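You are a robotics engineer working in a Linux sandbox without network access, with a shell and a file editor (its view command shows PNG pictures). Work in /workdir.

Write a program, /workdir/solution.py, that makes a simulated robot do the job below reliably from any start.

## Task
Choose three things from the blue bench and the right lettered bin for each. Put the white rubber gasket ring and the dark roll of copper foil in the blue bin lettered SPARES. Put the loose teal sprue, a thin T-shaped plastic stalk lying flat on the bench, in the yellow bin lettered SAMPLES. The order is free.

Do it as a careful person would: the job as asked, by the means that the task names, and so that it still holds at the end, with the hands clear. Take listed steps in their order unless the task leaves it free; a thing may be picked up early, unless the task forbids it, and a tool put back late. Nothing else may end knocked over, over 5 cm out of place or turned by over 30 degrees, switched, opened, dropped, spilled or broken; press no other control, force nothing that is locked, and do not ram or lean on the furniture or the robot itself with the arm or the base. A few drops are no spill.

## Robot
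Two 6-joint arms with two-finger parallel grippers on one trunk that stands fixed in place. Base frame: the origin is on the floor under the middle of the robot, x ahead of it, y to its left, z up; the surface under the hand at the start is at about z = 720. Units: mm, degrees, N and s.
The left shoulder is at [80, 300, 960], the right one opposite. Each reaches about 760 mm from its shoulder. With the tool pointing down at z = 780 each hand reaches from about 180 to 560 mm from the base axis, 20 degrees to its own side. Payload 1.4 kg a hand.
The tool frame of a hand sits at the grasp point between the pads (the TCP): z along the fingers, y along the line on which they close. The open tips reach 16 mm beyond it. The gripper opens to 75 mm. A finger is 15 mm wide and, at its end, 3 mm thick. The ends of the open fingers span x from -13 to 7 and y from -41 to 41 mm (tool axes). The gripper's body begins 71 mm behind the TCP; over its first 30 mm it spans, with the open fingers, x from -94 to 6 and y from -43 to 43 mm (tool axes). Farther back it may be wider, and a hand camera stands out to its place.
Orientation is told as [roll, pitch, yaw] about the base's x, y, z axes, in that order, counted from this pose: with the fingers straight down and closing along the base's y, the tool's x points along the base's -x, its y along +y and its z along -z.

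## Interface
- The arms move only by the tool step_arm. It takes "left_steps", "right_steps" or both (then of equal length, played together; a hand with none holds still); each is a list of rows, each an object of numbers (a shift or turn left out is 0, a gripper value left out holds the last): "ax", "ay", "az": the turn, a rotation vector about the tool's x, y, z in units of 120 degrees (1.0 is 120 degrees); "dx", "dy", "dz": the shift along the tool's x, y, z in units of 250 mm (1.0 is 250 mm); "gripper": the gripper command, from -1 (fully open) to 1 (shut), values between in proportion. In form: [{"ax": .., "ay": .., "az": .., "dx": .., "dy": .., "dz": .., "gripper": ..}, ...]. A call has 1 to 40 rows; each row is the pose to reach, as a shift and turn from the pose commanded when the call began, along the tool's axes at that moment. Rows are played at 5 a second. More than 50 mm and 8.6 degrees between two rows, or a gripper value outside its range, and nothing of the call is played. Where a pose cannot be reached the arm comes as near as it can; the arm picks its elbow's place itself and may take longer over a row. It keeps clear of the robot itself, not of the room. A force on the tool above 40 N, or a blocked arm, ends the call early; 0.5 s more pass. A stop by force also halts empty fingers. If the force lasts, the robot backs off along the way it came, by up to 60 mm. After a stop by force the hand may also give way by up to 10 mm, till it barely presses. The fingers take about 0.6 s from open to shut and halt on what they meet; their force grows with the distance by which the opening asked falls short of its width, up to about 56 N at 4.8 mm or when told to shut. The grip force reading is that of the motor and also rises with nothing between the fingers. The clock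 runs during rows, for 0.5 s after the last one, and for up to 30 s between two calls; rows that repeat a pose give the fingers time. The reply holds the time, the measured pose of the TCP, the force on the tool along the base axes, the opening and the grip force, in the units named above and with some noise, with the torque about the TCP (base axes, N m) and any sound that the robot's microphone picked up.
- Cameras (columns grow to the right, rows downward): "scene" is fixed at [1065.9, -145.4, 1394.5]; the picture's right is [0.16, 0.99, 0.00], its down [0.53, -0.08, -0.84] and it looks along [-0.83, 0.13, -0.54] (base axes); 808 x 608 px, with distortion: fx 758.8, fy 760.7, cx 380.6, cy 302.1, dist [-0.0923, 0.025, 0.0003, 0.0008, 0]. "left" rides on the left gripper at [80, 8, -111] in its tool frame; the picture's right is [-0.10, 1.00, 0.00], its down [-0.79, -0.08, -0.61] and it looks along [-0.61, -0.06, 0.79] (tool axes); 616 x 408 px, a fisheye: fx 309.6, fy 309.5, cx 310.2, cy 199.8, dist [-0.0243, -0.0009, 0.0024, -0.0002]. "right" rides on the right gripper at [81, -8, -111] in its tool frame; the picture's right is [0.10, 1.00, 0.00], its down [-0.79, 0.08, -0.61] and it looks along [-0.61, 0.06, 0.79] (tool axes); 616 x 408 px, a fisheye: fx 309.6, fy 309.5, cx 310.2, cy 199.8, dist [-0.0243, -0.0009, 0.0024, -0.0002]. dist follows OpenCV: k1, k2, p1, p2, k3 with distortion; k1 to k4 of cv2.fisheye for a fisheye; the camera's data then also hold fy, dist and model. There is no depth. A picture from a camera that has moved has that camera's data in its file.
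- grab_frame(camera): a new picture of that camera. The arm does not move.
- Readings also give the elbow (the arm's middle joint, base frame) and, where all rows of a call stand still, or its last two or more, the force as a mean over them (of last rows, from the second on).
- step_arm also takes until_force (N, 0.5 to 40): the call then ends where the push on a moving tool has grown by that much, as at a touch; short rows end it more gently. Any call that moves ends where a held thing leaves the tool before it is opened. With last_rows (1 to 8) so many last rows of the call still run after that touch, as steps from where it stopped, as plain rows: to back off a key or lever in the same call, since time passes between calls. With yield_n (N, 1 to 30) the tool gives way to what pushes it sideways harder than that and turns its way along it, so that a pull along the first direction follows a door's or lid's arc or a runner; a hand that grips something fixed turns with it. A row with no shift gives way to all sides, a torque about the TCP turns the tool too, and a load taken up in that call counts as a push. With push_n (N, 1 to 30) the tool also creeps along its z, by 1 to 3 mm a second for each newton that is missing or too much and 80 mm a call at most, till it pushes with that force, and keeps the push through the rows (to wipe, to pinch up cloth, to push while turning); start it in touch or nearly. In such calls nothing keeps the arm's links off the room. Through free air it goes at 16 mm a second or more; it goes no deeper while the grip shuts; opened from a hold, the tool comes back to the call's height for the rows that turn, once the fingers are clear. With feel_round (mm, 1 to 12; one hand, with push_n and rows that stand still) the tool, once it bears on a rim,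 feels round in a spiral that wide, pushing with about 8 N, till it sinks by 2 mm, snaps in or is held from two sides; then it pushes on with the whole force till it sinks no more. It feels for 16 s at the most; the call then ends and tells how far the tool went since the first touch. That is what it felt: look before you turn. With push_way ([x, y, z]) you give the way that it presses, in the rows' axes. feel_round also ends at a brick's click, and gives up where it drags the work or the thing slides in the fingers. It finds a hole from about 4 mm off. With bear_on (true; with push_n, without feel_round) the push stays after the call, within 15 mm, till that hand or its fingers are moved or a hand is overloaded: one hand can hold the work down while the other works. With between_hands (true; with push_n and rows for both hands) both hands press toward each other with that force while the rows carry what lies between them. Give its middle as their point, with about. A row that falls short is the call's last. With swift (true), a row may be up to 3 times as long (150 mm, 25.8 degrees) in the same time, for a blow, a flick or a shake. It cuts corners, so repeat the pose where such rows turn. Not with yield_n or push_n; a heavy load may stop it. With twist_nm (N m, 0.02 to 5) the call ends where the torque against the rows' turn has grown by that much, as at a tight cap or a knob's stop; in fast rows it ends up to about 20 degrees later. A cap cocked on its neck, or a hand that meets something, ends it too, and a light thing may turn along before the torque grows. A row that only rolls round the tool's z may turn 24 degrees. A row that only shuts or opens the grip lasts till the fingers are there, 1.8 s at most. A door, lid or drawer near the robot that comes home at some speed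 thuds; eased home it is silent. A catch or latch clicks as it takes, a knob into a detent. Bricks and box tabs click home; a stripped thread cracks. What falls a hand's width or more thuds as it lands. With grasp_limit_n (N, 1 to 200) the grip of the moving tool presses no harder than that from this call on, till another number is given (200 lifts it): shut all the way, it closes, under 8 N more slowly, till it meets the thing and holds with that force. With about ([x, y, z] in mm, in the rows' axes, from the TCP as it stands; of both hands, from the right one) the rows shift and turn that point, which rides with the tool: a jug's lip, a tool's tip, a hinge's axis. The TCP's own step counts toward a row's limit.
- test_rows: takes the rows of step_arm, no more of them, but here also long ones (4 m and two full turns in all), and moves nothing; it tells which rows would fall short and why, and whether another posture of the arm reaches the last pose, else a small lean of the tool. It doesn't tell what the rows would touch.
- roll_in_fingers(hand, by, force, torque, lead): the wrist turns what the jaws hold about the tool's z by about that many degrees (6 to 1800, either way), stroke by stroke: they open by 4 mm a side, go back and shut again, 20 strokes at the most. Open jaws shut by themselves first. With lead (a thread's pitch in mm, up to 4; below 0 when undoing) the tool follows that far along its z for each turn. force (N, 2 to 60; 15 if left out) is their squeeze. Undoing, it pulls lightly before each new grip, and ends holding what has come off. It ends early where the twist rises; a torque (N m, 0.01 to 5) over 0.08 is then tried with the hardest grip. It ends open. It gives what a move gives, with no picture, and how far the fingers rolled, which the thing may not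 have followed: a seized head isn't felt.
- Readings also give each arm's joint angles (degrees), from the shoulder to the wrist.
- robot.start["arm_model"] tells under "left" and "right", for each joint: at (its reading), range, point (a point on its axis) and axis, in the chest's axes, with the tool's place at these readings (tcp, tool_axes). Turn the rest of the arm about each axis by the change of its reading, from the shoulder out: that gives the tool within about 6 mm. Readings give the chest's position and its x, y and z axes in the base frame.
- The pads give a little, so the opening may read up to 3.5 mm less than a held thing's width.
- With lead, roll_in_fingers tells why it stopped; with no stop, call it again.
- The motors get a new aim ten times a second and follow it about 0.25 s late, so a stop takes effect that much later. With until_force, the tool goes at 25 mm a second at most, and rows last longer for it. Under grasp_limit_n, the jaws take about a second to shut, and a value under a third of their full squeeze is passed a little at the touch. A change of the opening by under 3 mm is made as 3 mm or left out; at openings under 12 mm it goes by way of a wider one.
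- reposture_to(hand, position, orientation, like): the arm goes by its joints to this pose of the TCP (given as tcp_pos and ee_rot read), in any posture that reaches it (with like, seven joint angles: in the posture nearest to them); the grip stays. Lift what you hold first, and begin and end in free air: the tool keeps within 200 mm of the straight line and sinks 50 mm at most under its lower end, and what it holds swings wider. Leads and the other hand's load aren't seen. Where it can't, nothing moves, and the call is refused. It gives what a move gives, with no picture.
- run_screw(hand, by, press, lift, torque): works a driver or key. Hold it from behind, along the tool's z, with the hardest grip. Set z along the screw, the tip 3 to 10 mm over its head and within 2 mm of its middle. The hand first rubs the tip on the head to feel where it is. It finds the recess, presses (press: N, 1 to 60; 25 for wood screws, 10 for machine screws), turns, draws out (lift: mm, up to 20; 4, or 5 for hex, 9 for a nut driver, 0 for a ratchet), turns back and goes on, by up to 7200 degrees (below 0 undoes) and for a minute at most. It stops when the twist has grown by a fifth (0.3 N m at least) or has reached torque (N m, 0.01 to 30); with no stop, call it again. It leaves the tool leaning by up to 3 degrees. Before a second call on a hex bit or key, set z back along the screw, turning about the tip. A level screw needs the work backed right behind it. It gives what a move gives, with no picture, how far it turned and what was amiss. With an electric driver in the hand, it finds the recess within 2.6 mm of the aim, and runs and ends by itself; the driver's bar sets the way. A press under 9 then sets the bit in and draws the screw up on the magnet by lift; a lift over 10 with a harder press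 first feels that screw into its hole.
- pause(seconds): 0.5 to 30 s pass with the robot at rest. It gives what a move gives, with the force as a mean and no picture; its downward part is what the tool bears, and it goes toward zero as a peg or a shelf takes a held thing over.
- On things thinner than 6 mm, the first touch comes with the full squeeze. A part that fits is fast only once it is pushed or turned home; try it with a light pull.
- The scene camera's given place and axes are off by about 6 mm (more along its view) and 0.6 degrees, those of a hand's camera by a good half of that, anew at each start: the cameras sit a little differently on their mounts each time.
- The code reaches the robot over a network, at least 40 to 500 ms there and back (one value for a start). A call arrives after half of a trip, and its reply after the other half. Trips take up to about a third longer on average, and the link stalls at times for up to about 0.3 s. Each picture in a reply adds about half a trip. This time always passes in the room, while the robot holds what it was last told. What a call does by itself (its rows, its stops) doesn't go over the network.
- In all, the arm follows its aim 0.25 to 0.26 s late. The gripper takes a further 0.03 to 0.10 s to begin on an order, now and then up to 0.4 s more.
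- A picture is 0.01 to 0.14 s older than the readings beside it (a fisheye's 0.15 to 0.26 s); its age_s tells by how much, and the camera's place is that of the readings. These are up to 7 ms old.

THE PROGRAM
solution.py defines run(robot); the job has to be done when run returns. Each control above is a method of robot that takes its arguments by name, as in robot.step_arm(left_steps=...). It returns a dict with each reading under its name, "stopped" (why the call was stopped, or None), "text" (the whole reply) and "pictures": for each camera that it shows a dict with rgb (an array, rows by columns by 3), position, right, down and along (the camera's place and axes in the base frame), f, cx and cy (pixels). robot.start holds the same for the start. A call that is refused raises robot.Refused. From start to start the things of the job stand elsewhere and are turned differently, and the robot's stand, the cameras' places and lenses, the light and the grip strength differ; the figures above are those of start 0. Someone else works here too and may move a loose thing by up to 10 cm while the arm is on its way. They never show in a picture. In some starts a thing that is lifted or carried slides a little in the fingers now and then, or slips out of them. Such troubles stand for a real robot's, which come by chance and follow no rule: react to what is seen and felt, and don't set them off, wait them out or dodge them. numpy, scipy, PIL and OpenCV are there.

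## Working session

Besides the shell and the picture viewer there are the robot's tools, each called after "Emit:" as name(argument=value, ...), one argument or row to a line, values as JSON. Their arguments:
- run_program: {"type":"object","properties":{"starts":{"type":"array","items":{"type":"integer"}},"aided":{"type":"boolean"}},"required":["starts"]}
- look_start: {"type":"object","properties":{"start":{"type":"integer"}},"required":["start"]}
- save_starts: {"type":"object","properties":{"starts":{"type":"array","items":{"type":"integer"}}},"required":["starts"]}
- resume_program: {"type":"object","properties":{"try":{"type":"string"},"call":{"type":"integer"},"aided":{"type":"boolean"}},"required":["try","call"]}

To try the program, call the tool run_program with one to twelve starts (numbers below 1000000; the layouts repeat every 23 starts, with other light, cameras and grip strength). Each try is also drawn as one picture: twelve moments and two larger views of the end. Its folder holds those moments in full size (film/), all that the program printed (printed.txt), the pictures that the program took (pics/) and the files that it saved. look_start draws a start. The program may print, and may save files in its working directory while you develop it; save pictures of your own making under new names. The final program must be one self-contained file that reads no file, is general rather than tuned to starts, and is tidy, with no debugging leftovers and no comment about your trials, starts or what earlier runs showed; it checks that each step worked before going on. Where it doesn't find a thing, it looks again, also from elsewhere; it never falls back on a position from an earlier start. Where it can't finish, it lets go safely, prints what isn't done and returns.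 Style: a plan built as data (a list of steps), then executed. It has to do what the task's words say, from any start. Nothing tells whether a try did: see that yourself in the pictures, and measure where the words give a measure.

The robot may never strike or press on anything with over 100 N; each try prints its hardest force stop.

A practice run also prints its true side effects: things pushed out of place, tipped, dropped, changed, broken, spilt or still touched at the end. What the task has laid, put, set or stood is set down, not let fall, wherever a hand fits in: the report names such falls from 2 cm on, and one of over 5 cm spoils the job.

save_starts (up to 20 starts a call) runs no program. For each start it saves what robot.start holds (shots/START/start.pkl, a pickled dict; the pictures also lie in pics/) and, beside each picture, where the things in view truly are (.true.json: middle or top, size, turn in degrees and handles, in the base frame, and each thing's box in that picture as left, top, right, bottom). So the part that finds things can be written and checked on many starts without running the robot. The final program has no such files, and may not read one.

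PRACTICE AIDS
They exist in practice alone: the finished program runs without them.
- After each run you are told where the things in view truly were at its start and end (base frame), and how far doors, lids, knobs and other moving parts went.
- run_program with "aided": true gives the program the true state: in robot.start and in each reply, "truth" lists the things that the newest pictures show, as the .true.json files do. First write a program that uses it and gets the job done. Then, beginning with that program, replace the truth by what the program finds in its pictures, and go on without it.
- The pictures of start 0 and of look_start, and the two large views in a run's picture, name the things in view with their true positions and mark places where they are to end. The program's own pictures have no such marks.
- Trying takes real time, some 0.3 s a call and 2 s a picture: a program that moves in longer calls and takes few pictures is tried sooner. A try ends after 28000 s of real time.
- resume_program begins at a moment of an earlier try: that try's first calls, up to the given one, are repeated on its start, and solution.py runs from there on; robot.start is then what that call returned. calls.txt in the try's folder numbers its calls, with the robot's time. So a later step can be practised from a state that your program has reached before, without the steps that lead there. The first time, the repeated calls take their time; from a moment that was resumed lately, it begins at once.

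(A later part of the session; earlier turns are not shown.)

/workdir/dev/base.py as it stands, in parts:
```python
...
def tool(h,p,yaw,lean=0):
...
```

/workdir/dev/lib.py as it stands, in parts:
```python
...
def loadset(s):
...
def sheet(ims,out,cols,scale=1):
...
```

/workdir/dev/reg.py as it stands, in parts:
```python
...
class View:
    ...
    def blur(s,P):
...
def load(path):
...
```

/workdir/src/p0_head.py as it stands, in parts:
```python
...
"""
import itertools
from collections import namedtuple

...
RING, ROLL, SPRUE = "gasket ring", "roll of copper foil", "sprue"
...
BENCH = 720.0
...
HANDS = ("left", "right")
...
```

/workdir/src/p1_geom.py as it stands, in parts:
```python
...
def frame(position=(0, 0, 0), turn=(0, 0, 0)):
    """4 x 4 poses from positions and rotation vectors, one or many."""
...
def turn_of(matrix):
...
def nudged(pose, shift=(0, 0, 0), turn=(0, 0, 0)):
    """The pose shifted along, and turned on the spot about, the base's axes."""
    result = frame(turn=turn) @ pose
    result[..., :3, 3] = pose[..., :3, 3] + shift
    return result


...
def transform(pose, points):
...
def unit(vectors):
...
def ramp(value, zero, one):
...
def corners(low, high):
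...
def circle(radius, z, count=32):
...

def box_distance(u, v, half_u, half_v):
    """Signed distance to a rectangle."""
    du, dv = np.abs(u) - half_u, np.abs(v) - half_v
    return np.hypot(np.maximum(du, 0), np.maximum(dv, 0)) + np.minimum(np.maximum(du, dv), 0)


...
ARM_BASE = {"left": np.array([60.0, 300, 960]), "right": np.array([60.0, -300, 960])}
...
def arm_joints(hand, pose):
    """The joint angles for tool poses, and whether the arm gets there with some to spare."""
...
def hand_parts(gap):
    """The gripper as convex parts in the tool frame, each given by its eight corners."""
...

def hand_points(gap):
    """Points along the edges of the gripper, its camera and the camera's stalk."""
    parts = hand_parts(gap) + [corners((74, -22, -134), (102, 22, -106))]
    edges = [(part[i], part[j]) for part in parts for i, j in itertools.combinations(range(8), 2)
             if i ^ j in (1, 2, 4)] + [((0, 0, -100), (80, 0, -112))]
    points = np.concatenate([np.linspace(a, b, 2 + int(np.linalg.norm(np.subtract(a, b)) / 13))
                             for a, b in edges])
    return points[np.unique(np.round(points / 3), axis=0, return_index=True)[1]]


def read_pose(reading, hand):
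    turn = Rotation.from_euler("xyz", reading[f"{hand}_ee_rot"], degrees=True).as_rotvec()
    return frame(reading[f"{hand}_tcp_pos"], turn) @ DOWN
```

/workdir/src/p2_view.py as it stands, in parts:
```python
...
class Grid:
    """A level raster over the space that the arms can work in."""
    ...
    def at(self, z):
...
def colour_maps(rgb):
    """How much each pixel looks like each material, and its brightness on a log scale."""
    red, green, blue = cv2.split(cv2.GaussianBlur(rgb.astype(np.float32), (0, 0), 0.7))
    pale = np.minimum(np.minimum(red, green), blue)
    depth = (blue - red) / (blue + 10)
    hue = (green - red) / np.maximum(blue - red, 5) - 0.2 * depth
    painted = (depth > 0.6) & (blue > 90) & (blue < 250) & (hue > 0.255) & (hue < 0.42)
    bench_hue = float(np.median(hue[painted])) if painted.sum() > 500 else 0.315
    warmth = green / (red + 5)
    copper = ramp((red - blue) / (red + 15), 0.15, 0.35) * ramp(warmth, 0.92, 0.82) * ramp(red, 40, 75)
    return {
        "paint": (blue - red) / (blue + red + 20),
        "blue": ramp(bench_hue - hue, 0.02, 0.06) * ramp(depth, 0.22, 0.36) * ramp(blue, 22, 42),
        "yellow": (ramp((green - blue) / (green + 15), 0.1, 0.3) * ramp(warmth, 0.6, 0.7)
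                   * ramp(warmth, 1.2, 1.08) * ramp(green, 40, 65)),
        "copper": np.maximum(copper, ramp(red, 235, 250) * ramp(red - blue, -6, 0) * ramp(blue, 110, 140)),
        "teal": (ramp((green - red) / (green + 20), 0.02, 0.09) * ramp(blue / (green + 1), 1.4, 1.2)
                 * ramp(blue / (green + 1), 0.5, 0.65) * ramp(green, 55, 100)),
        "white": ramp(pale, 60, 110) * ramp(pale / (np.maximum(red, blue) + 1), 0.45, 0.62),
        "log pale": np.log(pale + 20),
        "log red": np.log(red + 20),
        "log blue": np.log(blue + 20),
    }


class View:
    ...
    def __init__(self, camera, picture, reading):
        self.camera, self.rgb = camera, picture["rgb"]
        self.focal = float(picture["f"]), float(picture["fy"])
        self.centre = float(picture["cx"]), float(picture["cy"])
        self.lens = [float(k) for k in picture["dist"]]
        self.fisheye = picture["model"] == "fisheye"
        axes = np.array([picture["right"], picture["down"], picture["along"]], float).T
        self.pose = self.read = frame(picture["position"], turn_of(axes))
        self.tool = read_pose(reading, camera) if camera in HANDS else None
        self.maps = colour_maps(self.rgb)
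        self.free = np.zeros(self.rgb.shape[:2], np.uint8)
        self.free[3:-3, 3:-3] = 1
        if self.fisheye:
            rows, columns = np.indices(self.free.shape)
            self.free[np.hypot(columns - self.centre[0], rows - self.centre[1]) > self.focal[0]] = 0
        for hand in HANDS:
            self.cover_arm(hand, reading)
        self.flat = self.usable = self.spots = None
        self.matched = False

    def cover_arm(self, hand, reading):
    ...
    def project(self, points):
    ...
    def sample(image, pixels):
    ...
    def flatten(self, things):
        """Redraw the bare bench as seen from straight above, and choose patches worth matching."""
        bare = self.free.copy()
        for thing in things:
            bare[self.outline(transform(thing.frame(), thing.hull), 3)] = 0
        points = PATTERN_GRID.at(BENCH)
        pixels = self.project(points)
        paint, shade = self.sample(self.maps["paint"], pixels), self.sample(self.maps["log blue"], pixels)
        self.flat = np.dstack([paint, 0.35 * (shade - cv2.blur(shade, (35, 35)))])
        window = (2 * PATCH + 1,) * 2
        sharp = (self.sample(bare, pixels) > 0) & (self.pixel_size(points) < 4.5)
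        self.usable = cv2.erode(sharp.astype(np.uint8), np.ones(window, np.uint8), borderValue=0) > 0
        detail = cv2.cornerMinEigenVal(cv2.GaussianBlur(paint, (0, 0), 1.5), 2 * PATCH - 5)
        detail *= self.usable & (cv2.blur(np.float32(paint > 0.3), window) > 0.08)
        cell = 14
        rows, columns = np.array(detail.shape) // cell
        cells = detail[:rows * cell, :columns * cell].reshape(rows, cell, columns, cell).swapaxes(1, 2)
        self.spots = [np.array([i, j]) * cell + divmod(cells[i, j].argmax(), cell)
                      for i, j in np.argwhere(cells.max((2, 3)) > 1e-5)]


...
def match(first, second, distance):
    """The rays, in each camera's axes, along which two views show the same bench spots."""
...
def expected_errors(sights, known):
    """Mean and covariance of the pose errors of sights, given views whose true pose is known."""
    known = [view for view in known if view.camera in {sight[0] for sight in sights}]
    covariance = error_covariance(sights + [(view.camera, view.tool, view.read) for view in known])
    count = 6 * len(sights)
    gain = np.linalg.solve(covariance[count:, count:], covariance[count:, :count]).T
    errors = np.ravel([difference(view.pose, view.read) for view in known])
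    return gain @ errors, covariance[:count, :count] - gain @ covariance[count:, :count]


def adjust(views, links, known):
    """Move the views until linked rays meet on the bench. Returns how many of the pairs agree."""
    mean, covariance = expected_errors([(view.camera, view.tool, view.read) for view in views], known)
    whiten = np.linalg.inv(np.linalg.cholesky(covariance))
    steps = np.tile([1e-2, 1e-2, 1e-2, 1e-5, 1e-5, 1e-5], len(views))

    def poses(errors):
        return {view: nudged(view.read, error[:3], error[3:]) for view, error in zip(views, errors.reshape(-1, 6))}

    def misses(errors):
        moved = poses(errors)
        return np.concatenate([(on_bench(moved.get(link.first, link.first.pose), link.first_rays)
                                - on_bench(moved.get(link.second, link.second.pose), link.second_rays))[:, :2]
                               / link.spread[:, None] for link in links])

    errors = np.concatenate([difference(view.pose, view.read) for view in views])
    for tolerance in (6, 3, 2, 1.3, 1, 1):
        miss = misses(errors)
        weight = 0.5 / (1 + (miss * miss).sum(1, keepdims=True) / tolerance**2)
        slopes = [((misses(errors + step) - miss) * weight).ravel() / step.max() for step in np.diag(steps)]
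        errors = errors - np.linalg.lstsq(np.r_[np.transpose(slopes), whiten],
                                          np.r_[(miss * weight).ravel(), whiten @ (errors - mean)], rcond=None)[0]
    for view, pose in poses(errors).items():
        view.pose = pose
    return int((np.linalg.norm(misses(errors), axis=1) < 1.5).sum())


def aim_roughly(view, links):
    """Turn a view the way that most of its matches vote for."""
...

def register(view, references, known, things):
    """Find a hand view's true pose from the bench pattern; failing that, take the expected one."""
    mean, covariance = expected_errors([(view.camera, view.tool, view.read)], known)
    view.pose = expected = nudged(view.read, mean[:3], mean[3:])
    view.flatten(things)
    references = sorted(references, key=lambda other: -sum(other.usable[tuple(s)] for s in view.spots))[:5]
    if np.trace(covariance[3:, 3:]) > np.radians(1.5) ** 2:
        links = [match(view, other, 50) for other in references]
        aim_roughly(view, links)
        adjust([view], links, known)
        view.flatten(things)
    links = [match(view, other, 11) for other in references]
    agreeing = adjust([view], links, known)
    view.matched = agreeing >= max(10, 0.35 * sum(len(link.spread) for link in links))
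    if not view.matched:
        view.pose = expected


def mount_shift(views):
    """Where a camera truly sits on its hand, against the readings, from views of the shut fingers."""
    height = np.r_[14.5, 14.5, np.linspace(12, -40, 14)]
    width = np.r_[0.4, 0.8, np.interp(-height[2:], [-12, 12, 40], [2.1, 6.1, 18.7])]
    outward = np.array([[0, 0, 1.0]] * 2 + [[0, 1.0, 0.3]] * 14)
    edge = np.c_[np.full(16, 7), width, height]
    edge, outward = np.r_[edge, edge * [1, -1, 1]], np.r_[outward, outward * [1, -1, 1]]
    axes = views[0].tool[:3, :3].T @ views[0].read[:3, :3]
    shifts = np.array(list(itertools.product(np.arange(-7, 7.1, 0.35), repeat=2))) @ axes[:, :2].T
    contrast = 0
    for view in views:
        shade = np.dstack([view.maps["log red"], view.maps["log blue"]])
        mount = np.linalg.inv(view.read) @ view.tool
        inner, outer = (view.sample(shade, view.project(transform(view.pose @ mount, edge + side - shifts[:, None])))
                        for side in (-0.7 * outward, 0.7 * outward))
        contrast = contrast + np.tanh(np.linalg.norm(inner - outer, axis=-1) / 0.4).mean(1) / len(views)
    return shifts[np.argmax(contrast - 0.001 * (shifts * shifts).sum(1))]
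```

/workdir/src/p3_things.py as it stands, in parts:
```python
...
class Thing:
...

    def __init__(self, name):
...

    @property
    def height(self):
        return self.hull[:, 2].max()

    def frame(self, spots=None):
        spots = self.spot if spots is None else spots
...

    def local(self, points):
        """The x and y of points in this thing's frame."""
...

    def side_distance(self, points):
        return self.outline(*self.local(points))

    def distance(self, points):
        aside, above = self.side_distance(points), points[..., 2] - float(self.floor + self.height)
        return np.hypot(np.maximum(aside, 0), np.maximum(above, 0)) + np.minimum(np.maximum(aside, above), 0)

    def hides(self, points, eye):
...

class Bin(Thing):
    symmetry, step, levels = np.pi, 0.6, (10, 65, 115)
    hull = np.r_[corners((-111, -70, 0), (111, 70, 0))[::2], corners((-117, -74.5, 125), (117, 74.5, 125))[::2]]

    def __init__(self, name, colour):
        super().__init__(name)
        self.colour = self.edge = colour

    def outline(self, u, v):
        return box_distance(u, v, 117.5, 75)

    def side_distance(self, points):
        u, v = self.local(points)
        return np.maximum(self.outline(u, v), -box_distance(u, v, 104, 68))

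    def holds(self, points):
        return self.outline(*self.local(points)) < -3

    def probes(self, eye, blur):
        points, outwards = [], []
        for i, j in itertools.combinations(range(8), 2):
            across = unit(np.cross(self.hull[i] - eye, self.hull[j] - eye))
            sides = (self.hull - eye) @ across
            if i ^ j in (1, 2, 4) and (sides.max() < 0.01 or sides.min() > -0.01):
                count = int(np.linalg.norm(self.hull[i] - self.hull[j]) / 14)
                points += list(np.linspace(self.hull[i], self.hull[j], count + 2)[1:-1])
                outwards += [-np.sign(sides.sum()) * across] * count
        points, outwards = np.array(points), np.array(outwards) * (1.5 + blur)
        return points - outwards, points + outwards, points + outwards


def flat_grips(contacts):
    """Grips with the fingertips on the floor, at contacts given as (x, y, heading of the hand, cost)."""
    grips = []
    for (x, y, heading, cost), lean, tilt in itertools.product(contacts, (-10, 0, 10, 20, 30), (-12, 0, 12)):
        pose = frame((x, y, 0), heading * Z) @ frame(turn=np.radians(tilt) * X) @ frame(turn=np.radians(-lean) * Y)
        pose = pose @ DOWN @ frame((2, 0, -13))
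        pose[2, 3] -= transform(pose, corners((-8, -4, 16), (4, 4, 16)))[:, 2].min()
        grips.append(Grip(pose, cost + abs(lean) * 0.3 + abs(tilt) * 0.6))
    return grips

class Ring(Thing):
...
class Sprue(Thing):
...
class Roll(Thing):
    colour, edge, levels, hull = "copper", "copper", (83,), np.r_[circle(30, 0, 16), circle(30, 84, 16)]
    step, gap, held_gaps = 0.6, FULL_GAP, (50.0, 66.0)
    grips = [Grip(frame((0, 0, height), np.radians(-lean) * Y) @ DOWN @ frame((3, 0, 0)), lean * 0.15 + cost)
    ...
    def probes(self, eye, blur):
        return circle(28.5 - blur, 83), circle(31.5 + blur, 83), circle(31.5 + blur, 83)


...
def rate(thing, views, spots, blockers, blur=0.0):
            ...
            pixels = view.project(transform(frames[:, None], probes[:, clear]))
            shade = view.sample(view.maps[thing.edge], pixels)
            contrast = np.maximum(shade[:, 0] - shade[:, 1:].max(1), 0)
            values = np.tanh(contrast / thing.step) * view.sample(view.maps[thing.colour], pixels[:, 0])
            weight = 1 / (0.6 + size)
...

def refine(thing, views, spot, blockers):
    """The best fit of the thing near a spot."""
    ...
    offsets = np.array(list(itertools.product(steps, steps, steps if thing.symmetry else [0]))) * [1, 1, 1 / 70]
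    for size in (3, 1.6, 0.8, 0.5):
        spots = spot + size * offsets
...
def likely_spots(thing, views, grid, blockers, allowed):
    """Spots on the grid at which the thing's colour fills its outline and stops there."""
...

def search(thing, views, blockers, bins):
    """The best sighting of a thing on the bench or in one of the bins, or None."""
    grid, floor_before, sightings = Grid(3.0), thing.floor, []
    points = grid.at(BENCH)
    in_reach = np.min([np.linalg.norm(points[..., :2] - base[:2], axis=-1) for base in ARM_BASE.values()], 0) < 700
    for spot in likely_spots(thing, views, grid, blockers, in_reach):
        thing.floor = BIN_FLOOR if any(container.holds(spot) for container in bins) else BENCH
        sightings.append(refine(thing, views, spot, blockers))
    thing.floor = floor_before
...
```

View /workdir/view/a.png

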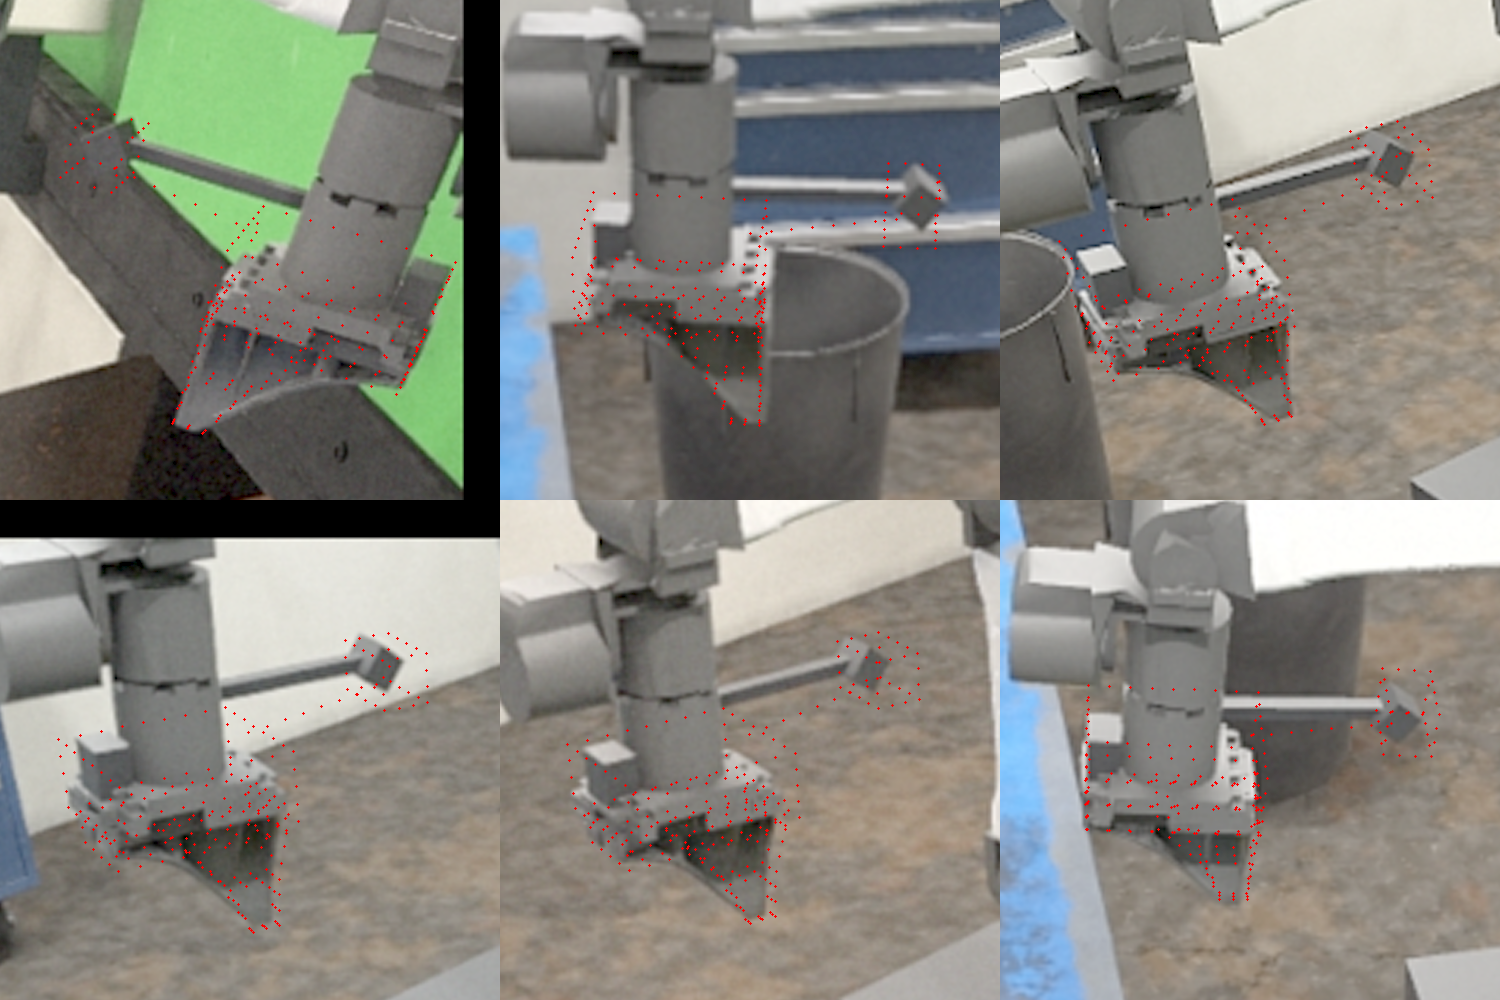

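```bash
cd /workdir && python3 - <<'E'
import re
def sub(f,a,b):
    s=open(f).read();assert s.count(a)==1,(f,a,s.count(a));open(f,'w').write(s.replace(a,b))
g='src/p1_geom.py'
s=open(g).read()
i=s.index('def hand_points');j=s.index('def read_pose')
s=s[:i]+'''def edges_of(part):
    return [(part[i], part[j]) for i, j in itertools.combinations(range(8), 2) if i ^ j in (1, 2, 4)]


def points_along(edges):
    points = np.concatenate([np.linspace(a, b, 2 + int(np.linalg.norm(np.subtract(a, b)) / 13)) for a, b in edges])
    return points[np.unique(np.round(points / 3), axis=0, return_index=True)[1]]


@functools.lru_cache
def hand_points(gap):
    """Points along the edges of the gripper, its camera and the camera's stalk."""
    camera = np.array([(x, y, z) for y in (-20, 20) for x, z in ((73, -121), (87, -104), (90, -137), (105, -119))])
    edges = [edge for part in hand_parts(gap) + [camera] for edge in edges_of(part)]
    return points_along(edges + [((-15, y, -118), (76, y, -118)) for y in (-9, 9)])


WRIST_MOTOR = points_along(edges_of(corners((-88, -20, -190), (-30, 20, -137))))


def body_points(hand, poses, gap):
    """Points on the hand and the wrist in the base frame, for one or many tool poses."""
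    unrolled = poses @ frame((-44, 0, 0), arm_joints(hand, poses)[0][..., 5:] * Z)
    return np.concatenate([transform(poses, hand_points(gap)), transform(unrolled, WRIST_MOTOR)], -2)


'''+s[j:]
open(g,'w').write(s)
sub(g,'''    result = frame(turn=turn) @ pose
''','''    result = frame(0 * np.asarray(shift), turn) @ pose
''')
sub('src/p0_head.py','import itertools\n','import functools\nimport itertools\n')
v='src/p2_view.py'
sub(v,'''        self.maps = colour_maps(self.rgb)
''','')
sub(v,'''        self.flat = self.usable = self.spots = None
        self.matched = False
''','''        self.maps = colour_maps(self.rgb * self.white_balance(reading))
        self.flat = self.usable = self.spots = None
        self.matched = False

    def white_balance(self, reading):
        """The gains that make the grey grippers look grey."""
        body = np.any([self.outline(transform(read_pose(reading, hand), corners((-80, -30, -95), (-5, 30, -62))))
                       for hand in HANDS if self.camera in (hand, "scene")], 0)
        grey = np.median(self.rgb[body], axis=0) + 1 if body.sum() > 500 else np.ones(3)
        gains = grey[1] / grey * [0.99, 1, 0.97]
        return gains if np.abs(np.log(gains)).max() < 0.55 else 1
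''')
sub(v,'''    known = [view for view in known if view.camera in {sight[0] for sight in sights}]
''','''    known = [view for view in known if view.camera in {sight[0] for sight in sights}][-24:]
''')
sub(v,'''def adjust(views, links, known):
    """Move the views until linked rays meet on the bench. Returns how many of the pairs agree."""
    mean, covariance = expected_errors([(view.camera, view.tool, view.read) for view in views], known)
''','''def adjust(views, links, mean, covariance):
    """Move the views until linked rays meet on the bench. Returns how many of the pairs agree."""
''')
sub(v,'''(view.camera, view.tool, view.read) for view in known])''','''view.sight for view in known])''')
sub(v,'''    def white_balance(self''','''    @property
    def sight(self):
        return self.camera, self.tool, self.read

    def white_balance(self''')
s=open(v).read()
i=s.index('def register');j=s.index('def mount_shift')
s=s[:i]+'''def register(view, references, known, things):
    """Find a hand view's true pose from the bench pattern; failing that, take the expected one."""
    mean, covariance = expected_errors([view.sight], known)
    view.pose = expected = nudged(view.read, mean[:3], mean[3:])
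    view.flatten(things)
    references = sorted(references, key=lambda other: -sum(other.usable[tuple(s)] for s in view.spots))[:5]
    if not any(other.camera == view.camera for other in known):
        covariance += np.diag([8, 8, 5, 0.01, 0.01, 0.01]) ** 2
        links = [match(view, other, 60) for other in references]
        aim_roughly(view, links)
        adjust([view], links, mean, covariance)
        view.flatten(things)
    links = [match(view, other, 12) for other in references]
    agreeing = adjust([view], links, mean, covariance)
    view.matched = agreeing >= max(12, 0.35 * sum(len(link.spread) for link in links))
    if not view.matched:
        view.pose = expected


def register_together(views):
    """Settle all views at once, so that no single camera's error decides where the bench is."""
    links = [match(first, second, 9) for first, second in itertools.combinations(views[::-1], 2)]
    if links:
        adjust(views, links, *expected_errors([view.sight for view in views], []))


'''+s[j:]
open(v,'w').write(s)

t='src/p3_things.py'
s=open(t).read()
i=s.index('class Bin');j=s.index('def flat_grips')
s=s[:i]+'''class Bin(Thing):
    """An open bin. Its front, at -x, is cut down and bears the label."""

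    symmetry, step, levels, plain = 2 * np.pi, 0.6, (10, 62, 115), 0.3
    hull = np.r_[corners((-111, -70, 0), (111, 70, 0))[::2], corners((-117, -74.5, 125), (117, 74.5, 125))[::2]]

    def __init__(self, name, colour):
        super().__init__(name)
        self.colour = self.edge = colour

    def outline(self, u, v):
        return box_distance(u, v, 117.5, 75)

    def distance(self, points):
        (u, v), z = self.local(points), points[..., 2] - BENCH
        flare = 0.04 * np.clip(z, 0, 125)
        walls = np.minimum(box_distance(u, np.abs(v) - 71, 117.5, 4), box_distance(u - 111 - flare / 5, v, 6, 75))
        return np.minimum(prism_distance(walls, z - 125), prism_distance(box_distance(u + 112, v, 4, 75), z - 74))

    def holds(self, points):
        return self.outline(*self.local(points)) < -3

    def probes(self, eye, blur):
        edges = []
        for a, b in edges_of(self.hull):
            sides = (self.hull - eye) @ np.cross(a - eye, b - eye) / 1e4
            if sides.max() < 0.01 or sides.min() > -0.01:
                a, b = (a, b) if sides.sum() < 0 else (b, a)
                cut_down = a[0] == b[0] == -117
                edges.append([end * ([0.97, 0.8, 0.56] if cut_down else 1) for end in (a, b)])
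        if eye[0] < -160:
            edges += [np.array([(-114, -side * 48, z), (-114, side * 48, z)]) for side, z in ((1, 31), (-1, 55))]
        points, outwards = [], []
        for a, b in edges:
            count = int(np.linalg.norm(a - b) / 14)
            points += list(np.linspace(a, b, count + 2)[1:-1])
            outwards += [unit(np.cross(a - eye, b - eye)) * (1.5 + blur)] * count
        points = np.array(points)
        return points - outwards, points + outwards, points + outwards


'''+s[j:]
open(t,'w').write(s)
sub(t,'''        aside, above = self.side_distance(points), points[..., 2] - float(self.floor + self.height)
        return np.hypot(np.maximum(aside, 0), np.maximum(above, 0)) + np.minimum(np.maximum(aside, above), 0)
''','''        return prism_distance(self.outline(*self.local(points)), points[..., 2] - float(self.floor + self.height))
''')
sub(t,'''    def side_distance(self, points):
        return self.outline(*self.local(points))

''','')
sub(t,'''    def side_distance(self, points):
        return np.hypot(*self.local(points)) - 33
''','''    def distance(self, points):
        return prism_distance(np.hypot(*self.local(points)) - 33, points[..., 2] - float(self.floor + self.height))
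''')
sub(g,'''def box_distance(u, v, half_u, half_v):
    """Signed distance to a rectangle."""
    du, dv = np.abs(u) - half_u, np.abs(v) - half_v
    return np.hypot(np.maximum(du, 0), np.maximum(dv, 0)) + np.minimum(np.maximum(du, dv), 0)
''','''def prism_distance(aside, above):
    """One signed distance from those in two directions at right angles."""
    return np.hypot(np.maximum(aside, 0), np.maximum(above, 0)) + np.minimum(np.maximum(aside, above), 0)


def box_distance(u, v, half_u, half_v):
    return prism_distance(np.abs(u) - half_u, np.abs(v) - half_v)
''')
sub(t,'''"copper", "copper", (83,)''','''"copper", "log red", (83,)''')
sub(t,'step, gap, held_gaps = 0.6,','step, gap, held_gaps = 0.35,')
sub(t,'for size in (3, 1.6, 0.8, 0.5):','for size in (6, 3, 1.6, 0.8, 0.5)[-stages:]:')
sub(t,'def refine(thing, views, spot, blockers):','def refine(thing, views, spot, blockers, stages=4):')
sub(t,"sightings.append(refine(thing, views, spot, blockers))","sightings.append(refine(thing, views, spot, blockers, 5 if isinstance(thing, Bin) else 4))")
sub(t,'''def search(thing, views, blockers, bins):''','''def paint_share(views, grid):
    """For each cell of the grid, the share of the views that show blue paint there."""
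    found = seen = 0
    for view in views:
        pixels = view.project(grid.at(BENCH))
        clear = view.sample(view.free, pixels) > 0
        found, seen = found + clear * (view.sample(view.maps["paint"], pixels) > 0.22), seen + clear
    return np.float32(found / np.maximum(seen, 1))


def search(thing, views, blockers, bins, allowed):''')
sub(t,'''    points = grid.at(BENCH)
    in_reach = np.min([np.linalg.norm(points[..., :2] - base[:2], axis=-1) for base in ARM_BASE.values()], 0) < 700
    for spot in likely_spots(thing, views, grid, blockers, in_reach):''','''    for spot in likely_spots(thing, views, grid, blockers, allowed):''')
E
cat > dev/t12.py <<'E'
exec(open('/workdir/dev/lib.py').read())
for s in map(int,sys.argv[1:]):
    t0=time.time();V,T=loadset(s)
    for h in HANDS:
        sh=mount_shift([v for v in V[:6] if v.camera==h])
        for v in V:
            if v.camera==h: v.pose=v.read=nudged(v.read,v.tool[:3,:3]@sh)
    V[2].flatten([]);keys=[V[2]]
    for k in (3,4,0,1,5):
        register(V[k],keys,[],[])
        if V[k].matched: keys.append(V[k])
        else: print('unmatched',k,end=' ')
    register_together(keys)
    print(s,round(time.time()-t0,1))
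    things=[Bin('sample bin','yellow'),Bin('spares bin','blue'),Roll(ROLL),Ring(RING),Sprue('plastic sprue')];found=[]
    def err(t,sp):
        tr=T[t.name];e=sp-np.r_[tr['centre'][:2],np.radians(tr.get('yaw',0)+90)];e[2]=np.degrees((e[2]+t.symmetry/2)%t.symmetry-t.symmetry/2) if t.symmetry else 0;return e
    grid=Grid(3.0);P=grid.at(BENCH)
    allowed=(cv2.blur(paint_share(keys,grid),(50,50))>0.1)&(np.min([np.linalg.norm(P[...,:2]-b[:2],axis=-1) for b in ARM_BASE.values()],0)<700)
    for t in things:
        t0=time.time();b,al=search(t,keys,found[:3],[],allowed)
        t.spot=b.spot;found.append(t)
        oth=[a.score*min(1,a.seen+.35) for a in al if np.linalg.norm(a.spot[:2]-b.spot[:2])>20 or (t.symmetry and np.cos(a.spot[2]-b.spot[2])<0)]
        print(f'  {t.name[:4]} {err(t,b.spot)} {b.score:.2f}/{max(oth+[0]):.2f}',end='')
    print()
    for v in keys: v.flatten(things)
    known=list(keys)
    for v,k in zip(V[7:],(3,1,2,4,0)):
        m,_=expected_errors([v.sight],known)
        register(v,keys,known,things);t=things[k]
        if v.matched: known.append(v)
        b=refine(t,[v],t.spot,[o for o in things[:3] if o is not t])
        print(f'   {t.name[:4]}{"" if v.matched else " UNM"} {(b.spot-t.spot)*[1,1,57]} {b.score:.2f}',end='')
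    print(flush=True)
E
(timeout 550 python3 dev/t12.py 100 101 102 103 104 105 > o1 2>&1 & timeout 550 python3 dev/t12.py 106 107 108 109 110 111 > o2 2>&1; wait; cat o1 o2 | tr -s ' ')
```

```text
100 15.5
 samp [7.3 7.9 5.7] 0.48/0.34 spar [ 8.7 -0.2 0.3] 0.74/0.59 roll [7.6 1.3 0. ] 0.51/0.13 gask [ 7.8 -0.6 0. ] 0.96/0.16 plas [10. -1.3 0.2] 0.94/0.71
 gask [ 0.3 -0.4 0. ] 1.00 spar [-1.4 -0.3 -0.4] 0.88 roll [-1.5 1.1 0. ] 0.58 plas [ 0.6 2. -0.4] 0.96 samp [ 5.4 -8.3 -5.7] 0.93
101 14.4
 samp [-11.7 52.6 89.3] 0.32/0.26 spar [ 9. -0.3 -0. ] 0.60/0.47 roll [ 8.8 -0.4 0. ] 0.69/0.15 gask [10.5 0.5 0. ] 0.97/0.23 plas [11.5 -2.5 -0.4] 0.85/0.67
 gask [ 0.2 -0.6 0. ] 1.00 spar [ 1.3 -3.3 0.2] 0.83 roll [1. 1.3 0. ] 0.89 plas [4.9 1.1 0.6] 0.99 samp [0.2 1.7 0.1] 0.24
102 14.4
 samp [ 6.6 -2.7 0.9] 0.68/0.57 spar [ 5.2 -4.5 0.4] 0.67/0.55 roll [ 4.8 -3. 0. ] 0.69/0.20 gask [ 4.2 -3.5 0. ] 0.94/0.09 plas [ 7.2 -5.3 -0.2] 0.89/0.68
 gask [ 0.1 -0.5 0. ] 1.00 spar [ 2.7 -0.4 -0.1] 0.88 roll [-1.1 -0. 0. ] 0.97 plas [ 0.7 2.5 -0.1] 0.99 samp [ 2. 0.1 -0.8] 0.93
103 13.7
 samp [10.6 9.6 1.1] 0.82/0.62 spar [0.9 7.7 1. ] 0.72/0.60 roll [ 2.6 11.7 0. ] 0.56/0.09 gask [-3.3 5.2 0. ] 0.94/0.17 plas [5.8 5.7 0.8] 0.93/0.70
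 gask [-0.3 -0.4 0. ] 1.00 spar [-6.8 -1.8 -0.3] 0.90 roll [-4. -0.3 0. ] 0.39 plas [0.4 1.9 0.2] 0.92 samp [-0.2 -2.9 -0.6] 0.89
104 7.9
 samp [ 33.6 43.7 -90.6] 0.36/0.27 spar [-0.3 -1.9 -0.4] 0.61/0.50 roll [-2.8 -0.7 0. ] 0.40/0.17 gask [-1.4 -1.1 0. ] 0.98/0.16 plas [ 0.6 -1.8 -0.3] 0.89/0.68
 gask [-0.1 0.4 0. ] 0.99 spar [-0.3 0.2 -0. ] 0.91 roll [-1.2 1.3 0. ] 0.88 plas [ 0.5 -2. 0.1] 0.76 samp UNM [ 3.7 0.7 -0.3] 0.27
105 10.9
 samp [4.7 3.3 1.6] 0.69/0.56 spar [ 5.2 3.5 -0.4] 0.63/0.51 roll [5.1 1.5 0. ] 0.70/0.20 gask [5.9 1.6 0. ] 0.96/0.16 plas [ 7.2 -0.1 0.1] 0.93/0.69
 gask [ 0.1 -0.8 0. ] 0.99 spar [ 2.9 -1.8 -0.2] 0.81 roll [-5. 5.5 0. ] 0.26 plas [ 0.4 1.8 -0.1] 0.96 samp [ 2.4 -2.2 -1.9] 0.93
106 14.9
 samp [ 0.4 1.7 -0.4] 0.75/0.60 spar [ 1.6 -3.4 0.1] 0.58/0.45 roll [ 0.4 -0.4 0. ] 0.52/0.21 gask [ 5.3 -3.7 0. ] 0.90/0.20 plas [ 4.1 -0.9 -0.6] 0.87/0.64
 gask [ 0.6 -0.6 0. ] 0.99 spar [ 2.1 -0.8 -0.3] 0.69 roll [-0.8 2.3 0. ] 0.62 plas [0.6 1.1 0.1] 0.97 samp [-0.3 -1. -0.4] 0.93
107 11.2
 samp [ 32.4 43.3 -90.4] 0.33/0.33 spar [-3.2 -0.2 1. ] 0.57/0.47 roll [-3.4 1.4 0. ] 0.52/0.15 gask [-4. 0.8 0. ] 0.99/0.19 plas [-1.1 -2.3 -0.6] 0.94/0.69
 gask [-1.2 1.1 0. ] 1.00 spar [-4.7 0.7 0.1] 0.89 roll [-0.9 -0.8 0. ] 0.58 plas [0.4 0.7 0.5] 0.99 samp [0.8 0.1 0.4] 0.17
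108 13.5
 samp [-40.9 -37.4 90.7] 0.31/0.29 spar [-4.4 4.3 0.9] 0.68/0.57 roll [-0.3 6.4 0. ] 0.44/0.11 gask [-6.3 1.7 0. ] 0.94/0.17 plas [-1.3 1.4 0.4] 0.92/0.66
 gask [-0.3 -0.4 0. ] 1.00 spar [ 1.7 -0.4 -0.9] 0.91 roll [-11.2 7.6 0. ] 0.32 plas [0.7 2.5 0.2] 0.75 samp [ 1.1 -1.7 1.2] 0.30
109 13.6
 samp [-52.3 -14.3 89.6] 0.34/0.29 spar [ 3.4 -2.1 1.1] 0.65/0.56 roll [ 4.6 -1.7 0. ] 0.48/0.12 gask [ 3.5 -2.3 0. ] 0.86/0.16 plas [ 6.7 -3.3 -0.1] 0.95/0.69
 gask [ 0.7 -0.2 0. ] 1.00 spar [-3.4 -4.8 0. ] 0.83 roll [-1.9 1.9 0. ] 0.78 plas [0.3 0.7 0.1] 0.99 samp [ 1.3 -1.5 1.7] 0.33
unmatched 1 110 6.9
 samp [-8.7 52.3 90.6] 0.44/0.41 spar [-2.6 -0.3 0.3] 0.56/0.42 roll [-4.4 0.5 0. ] 0.84/0.10 gask [-3.8 2.8 0. ] 0.98/0.18 plas [-3. -1.5 -0.5] 0.80/0.58
 gask [-1.1 -0.1 0. ] 0.99 spar [0.4 3.9 0. ] 0.93 roll [-0.6 -0.3 0. ] 0.96 plas [ 0.1 0.4 -0. ] 0.87 samp UNM [-2.5 6. -1.4] 0.52
111 10.1
 samp [-5.6 -0.8 0.2] 0.71/0.52 spar [-11.7 0.7 -0.2] 0.60/0.46 roll [-10. 0.2 0. ] 0.60/0.11 gask [-12.2 2.1 0. ] 0.96/0.16 plas [-7. -1.5 0.2] 0.96/0.72
 gask [ 0.1 -0.8 0. ] 1.00 spar [1.2 0.9 0.6] 0.91 roll [-0. 0.9 0. ] 0.99 plas [0.5 1.6 0.2] 0.94 samp [0.1 2.2 0.5] 0.93
```

```bash
cd /workdir && cat > dev/t15.py <<'E'
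exec(open('/workdir/dev/lib.py').read())
ims=[]
for s in (100,103,105,108,106,107,102,111):
    V,T=loadset(s);P=pickle.load(open(f'runs/004_start{s}/poses.pkl','rb'))
    c=np.array(T['roll of copper foil']['centre'])
    v=V[9];v.pose=frame(P[9][0],turn_of(P[9][1]))
    g=Grid(0.35,c[:2]-60,c[:2]+60);px=v.project(g.at(803))
    ims.append(cv2.remap(v.rgb,px,None,cv2.INTER_CUBIC))
sheet(ims,'view/a.png',4)
E
timeout 200 python3 dev/t15.py
```

```text
(no output)
```

View /workdir/view/a.png

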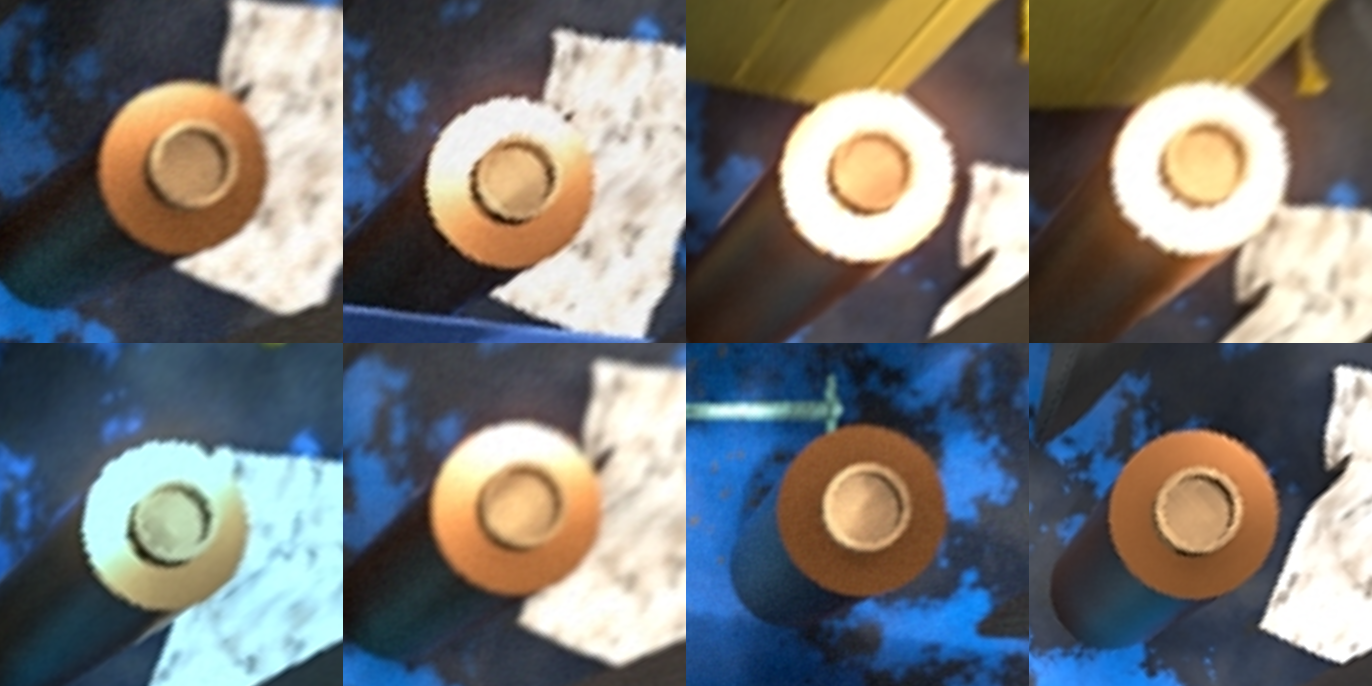

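```bash
cd /workdir && cat > dev/ed.py <<'E'
def sub(f,a,b):
    f=f if '/' in f else __import__('glob').glob(f'/workdir/src/{f}*.py')[0]
    s=open(f).read();assert s.count(a)==1,(f,a,s.count(a));open(f,'w').write(s.replace(a,b))
def between(f,a,b,new):
    f=__import__('glob').glob(f'/workdir/src/{f}*.py')[0]
    s=open(f).read();i=s.index(a);j=s.index(b,i+1) if b else len(s);open(f,'w').write(s[:i]+new+s[j:])
E
python3 - <<'E'
import sys;sys.path.insert(0,'dev')
from ed import *
sub('p2','''np.maximum(copper, ramp(red, 235, 250) * ramp(red - blue, -6, 0) * ramp(blue, 110, 140)),''','''np.maximum(copper, 0.8 * glare),''')
sub('p2','''    return {
        "paint"''','''    glare = ramp(red, 160, 200) * ramp(red / (blue + 1), 0.68, 0.76)
    return {
        "paint"''')
sub('p2','''        "log red": np.log(red + 20),
        "log blue": np.log(blue + 20),
''','''        "log red and blue": np.log(np.dstack([red, blue]) + 20),
''')
sub('p2','''        paint, shade = self.sample(self.maps["paint"], pixels), self.sample(self.maps["log blue"], pixels)
''','''        paint = self.sample(self.maps["paint"], pixels)
        shade = self.sample(self.maps["log red and blue"], pixels)[..., 1]
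''')
sub('p2','''        shade = np.dstack([view.maps["log red"], view.maps["log blue"]])
''','''        shade = view.maps["log red and blue"]
''')
sub('p3','''"copper", "log red", (83,)''','''"copper", "log red and blue", (82,)''')
sub('p3','''        return circle(28.5 - blur, 83), circle(31.5 + blur, 83), circle(31.5 + blur, 83)
''','''        inner, outer = (np.r_[circle(29.7 + off, 82), circle(15 + off, 84, 16)] for off in (-1 - blur, 1 + blur))
        return inner, outer, outer

    def contrast(self, shades):
        return np.linalg.norm(shades[:, 0] - shades[:, 1], axis=-1)
''')
sub('p3','''    def distance(self, points):
        return prism_distance(self.outline''','''    def contrast(self, shades):
        """The step in the edge map between the three sets of probes."""
        return np.maximum(shades[:, 0] - shades[:, 1:].max(1), 0)

    def distance(self, points):
        return prism_distance(self.outline''')
sub('p3','''            shade = view.sample(view.maps[thing.edge], pixels)
            contrast = np.maximum(shade[:, 0] - shade[:, 1:].max(1), 0)
''','''            contrast = thing.contrast(view.sample(view.maps[thing.edge], pixels))
''')
sub('p3','step, gap, held_gaps = 0.35,','step, gap, held_gaps = 0.5,')
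sub('p3','''def paint_share(views, grid):
    """For each cell of the grid, the share of the views that show blue paint there."""''','''def paint_share(views, grid):
    """For each cell of the grid, the share of the views that show blue paint there."""''')
E
cat > dev/t21.py <<'E'
exec(open('/workdir/dev/lib.py').read())
ims=[]
for s in (100,101,103,104,109,110):
    V,T=loadset(s);P=pickle.load(open(f'runs/004_start{s}/poses.pkl','rb'))
    for v,p in zip(V,P): v.pose=frame(p[0],turn_of(p[1]))
    g=Grid(3.0);a=paint_share(V[:6],g);b=cv2.blur(a,(90,90))
    im=np.dstack([np.uint8(255*a)]*3)
    for th,col in ((0.06,(255,0,0)),(0.12,(0,255,0))): cv2.drawContours(im,cv2.findContours(np.uint8(b>th),cv2.RETR_LIST,1)[0],-1,col,1)
    for n in ('sample bin','spares bin','gasket ring','plastic sprue','roll of copper foil'): cv2.circle(im,tuple(((np.array(T[n]['centre'][:2])-g.low)/3).astype(int)),3,(255,0,255),-1)
    ims.append(im)
sheet(ims,'view/a.png',6,0.85)
E
timeout 200 python3 dev/t21.py
```

```text
(no output)
```

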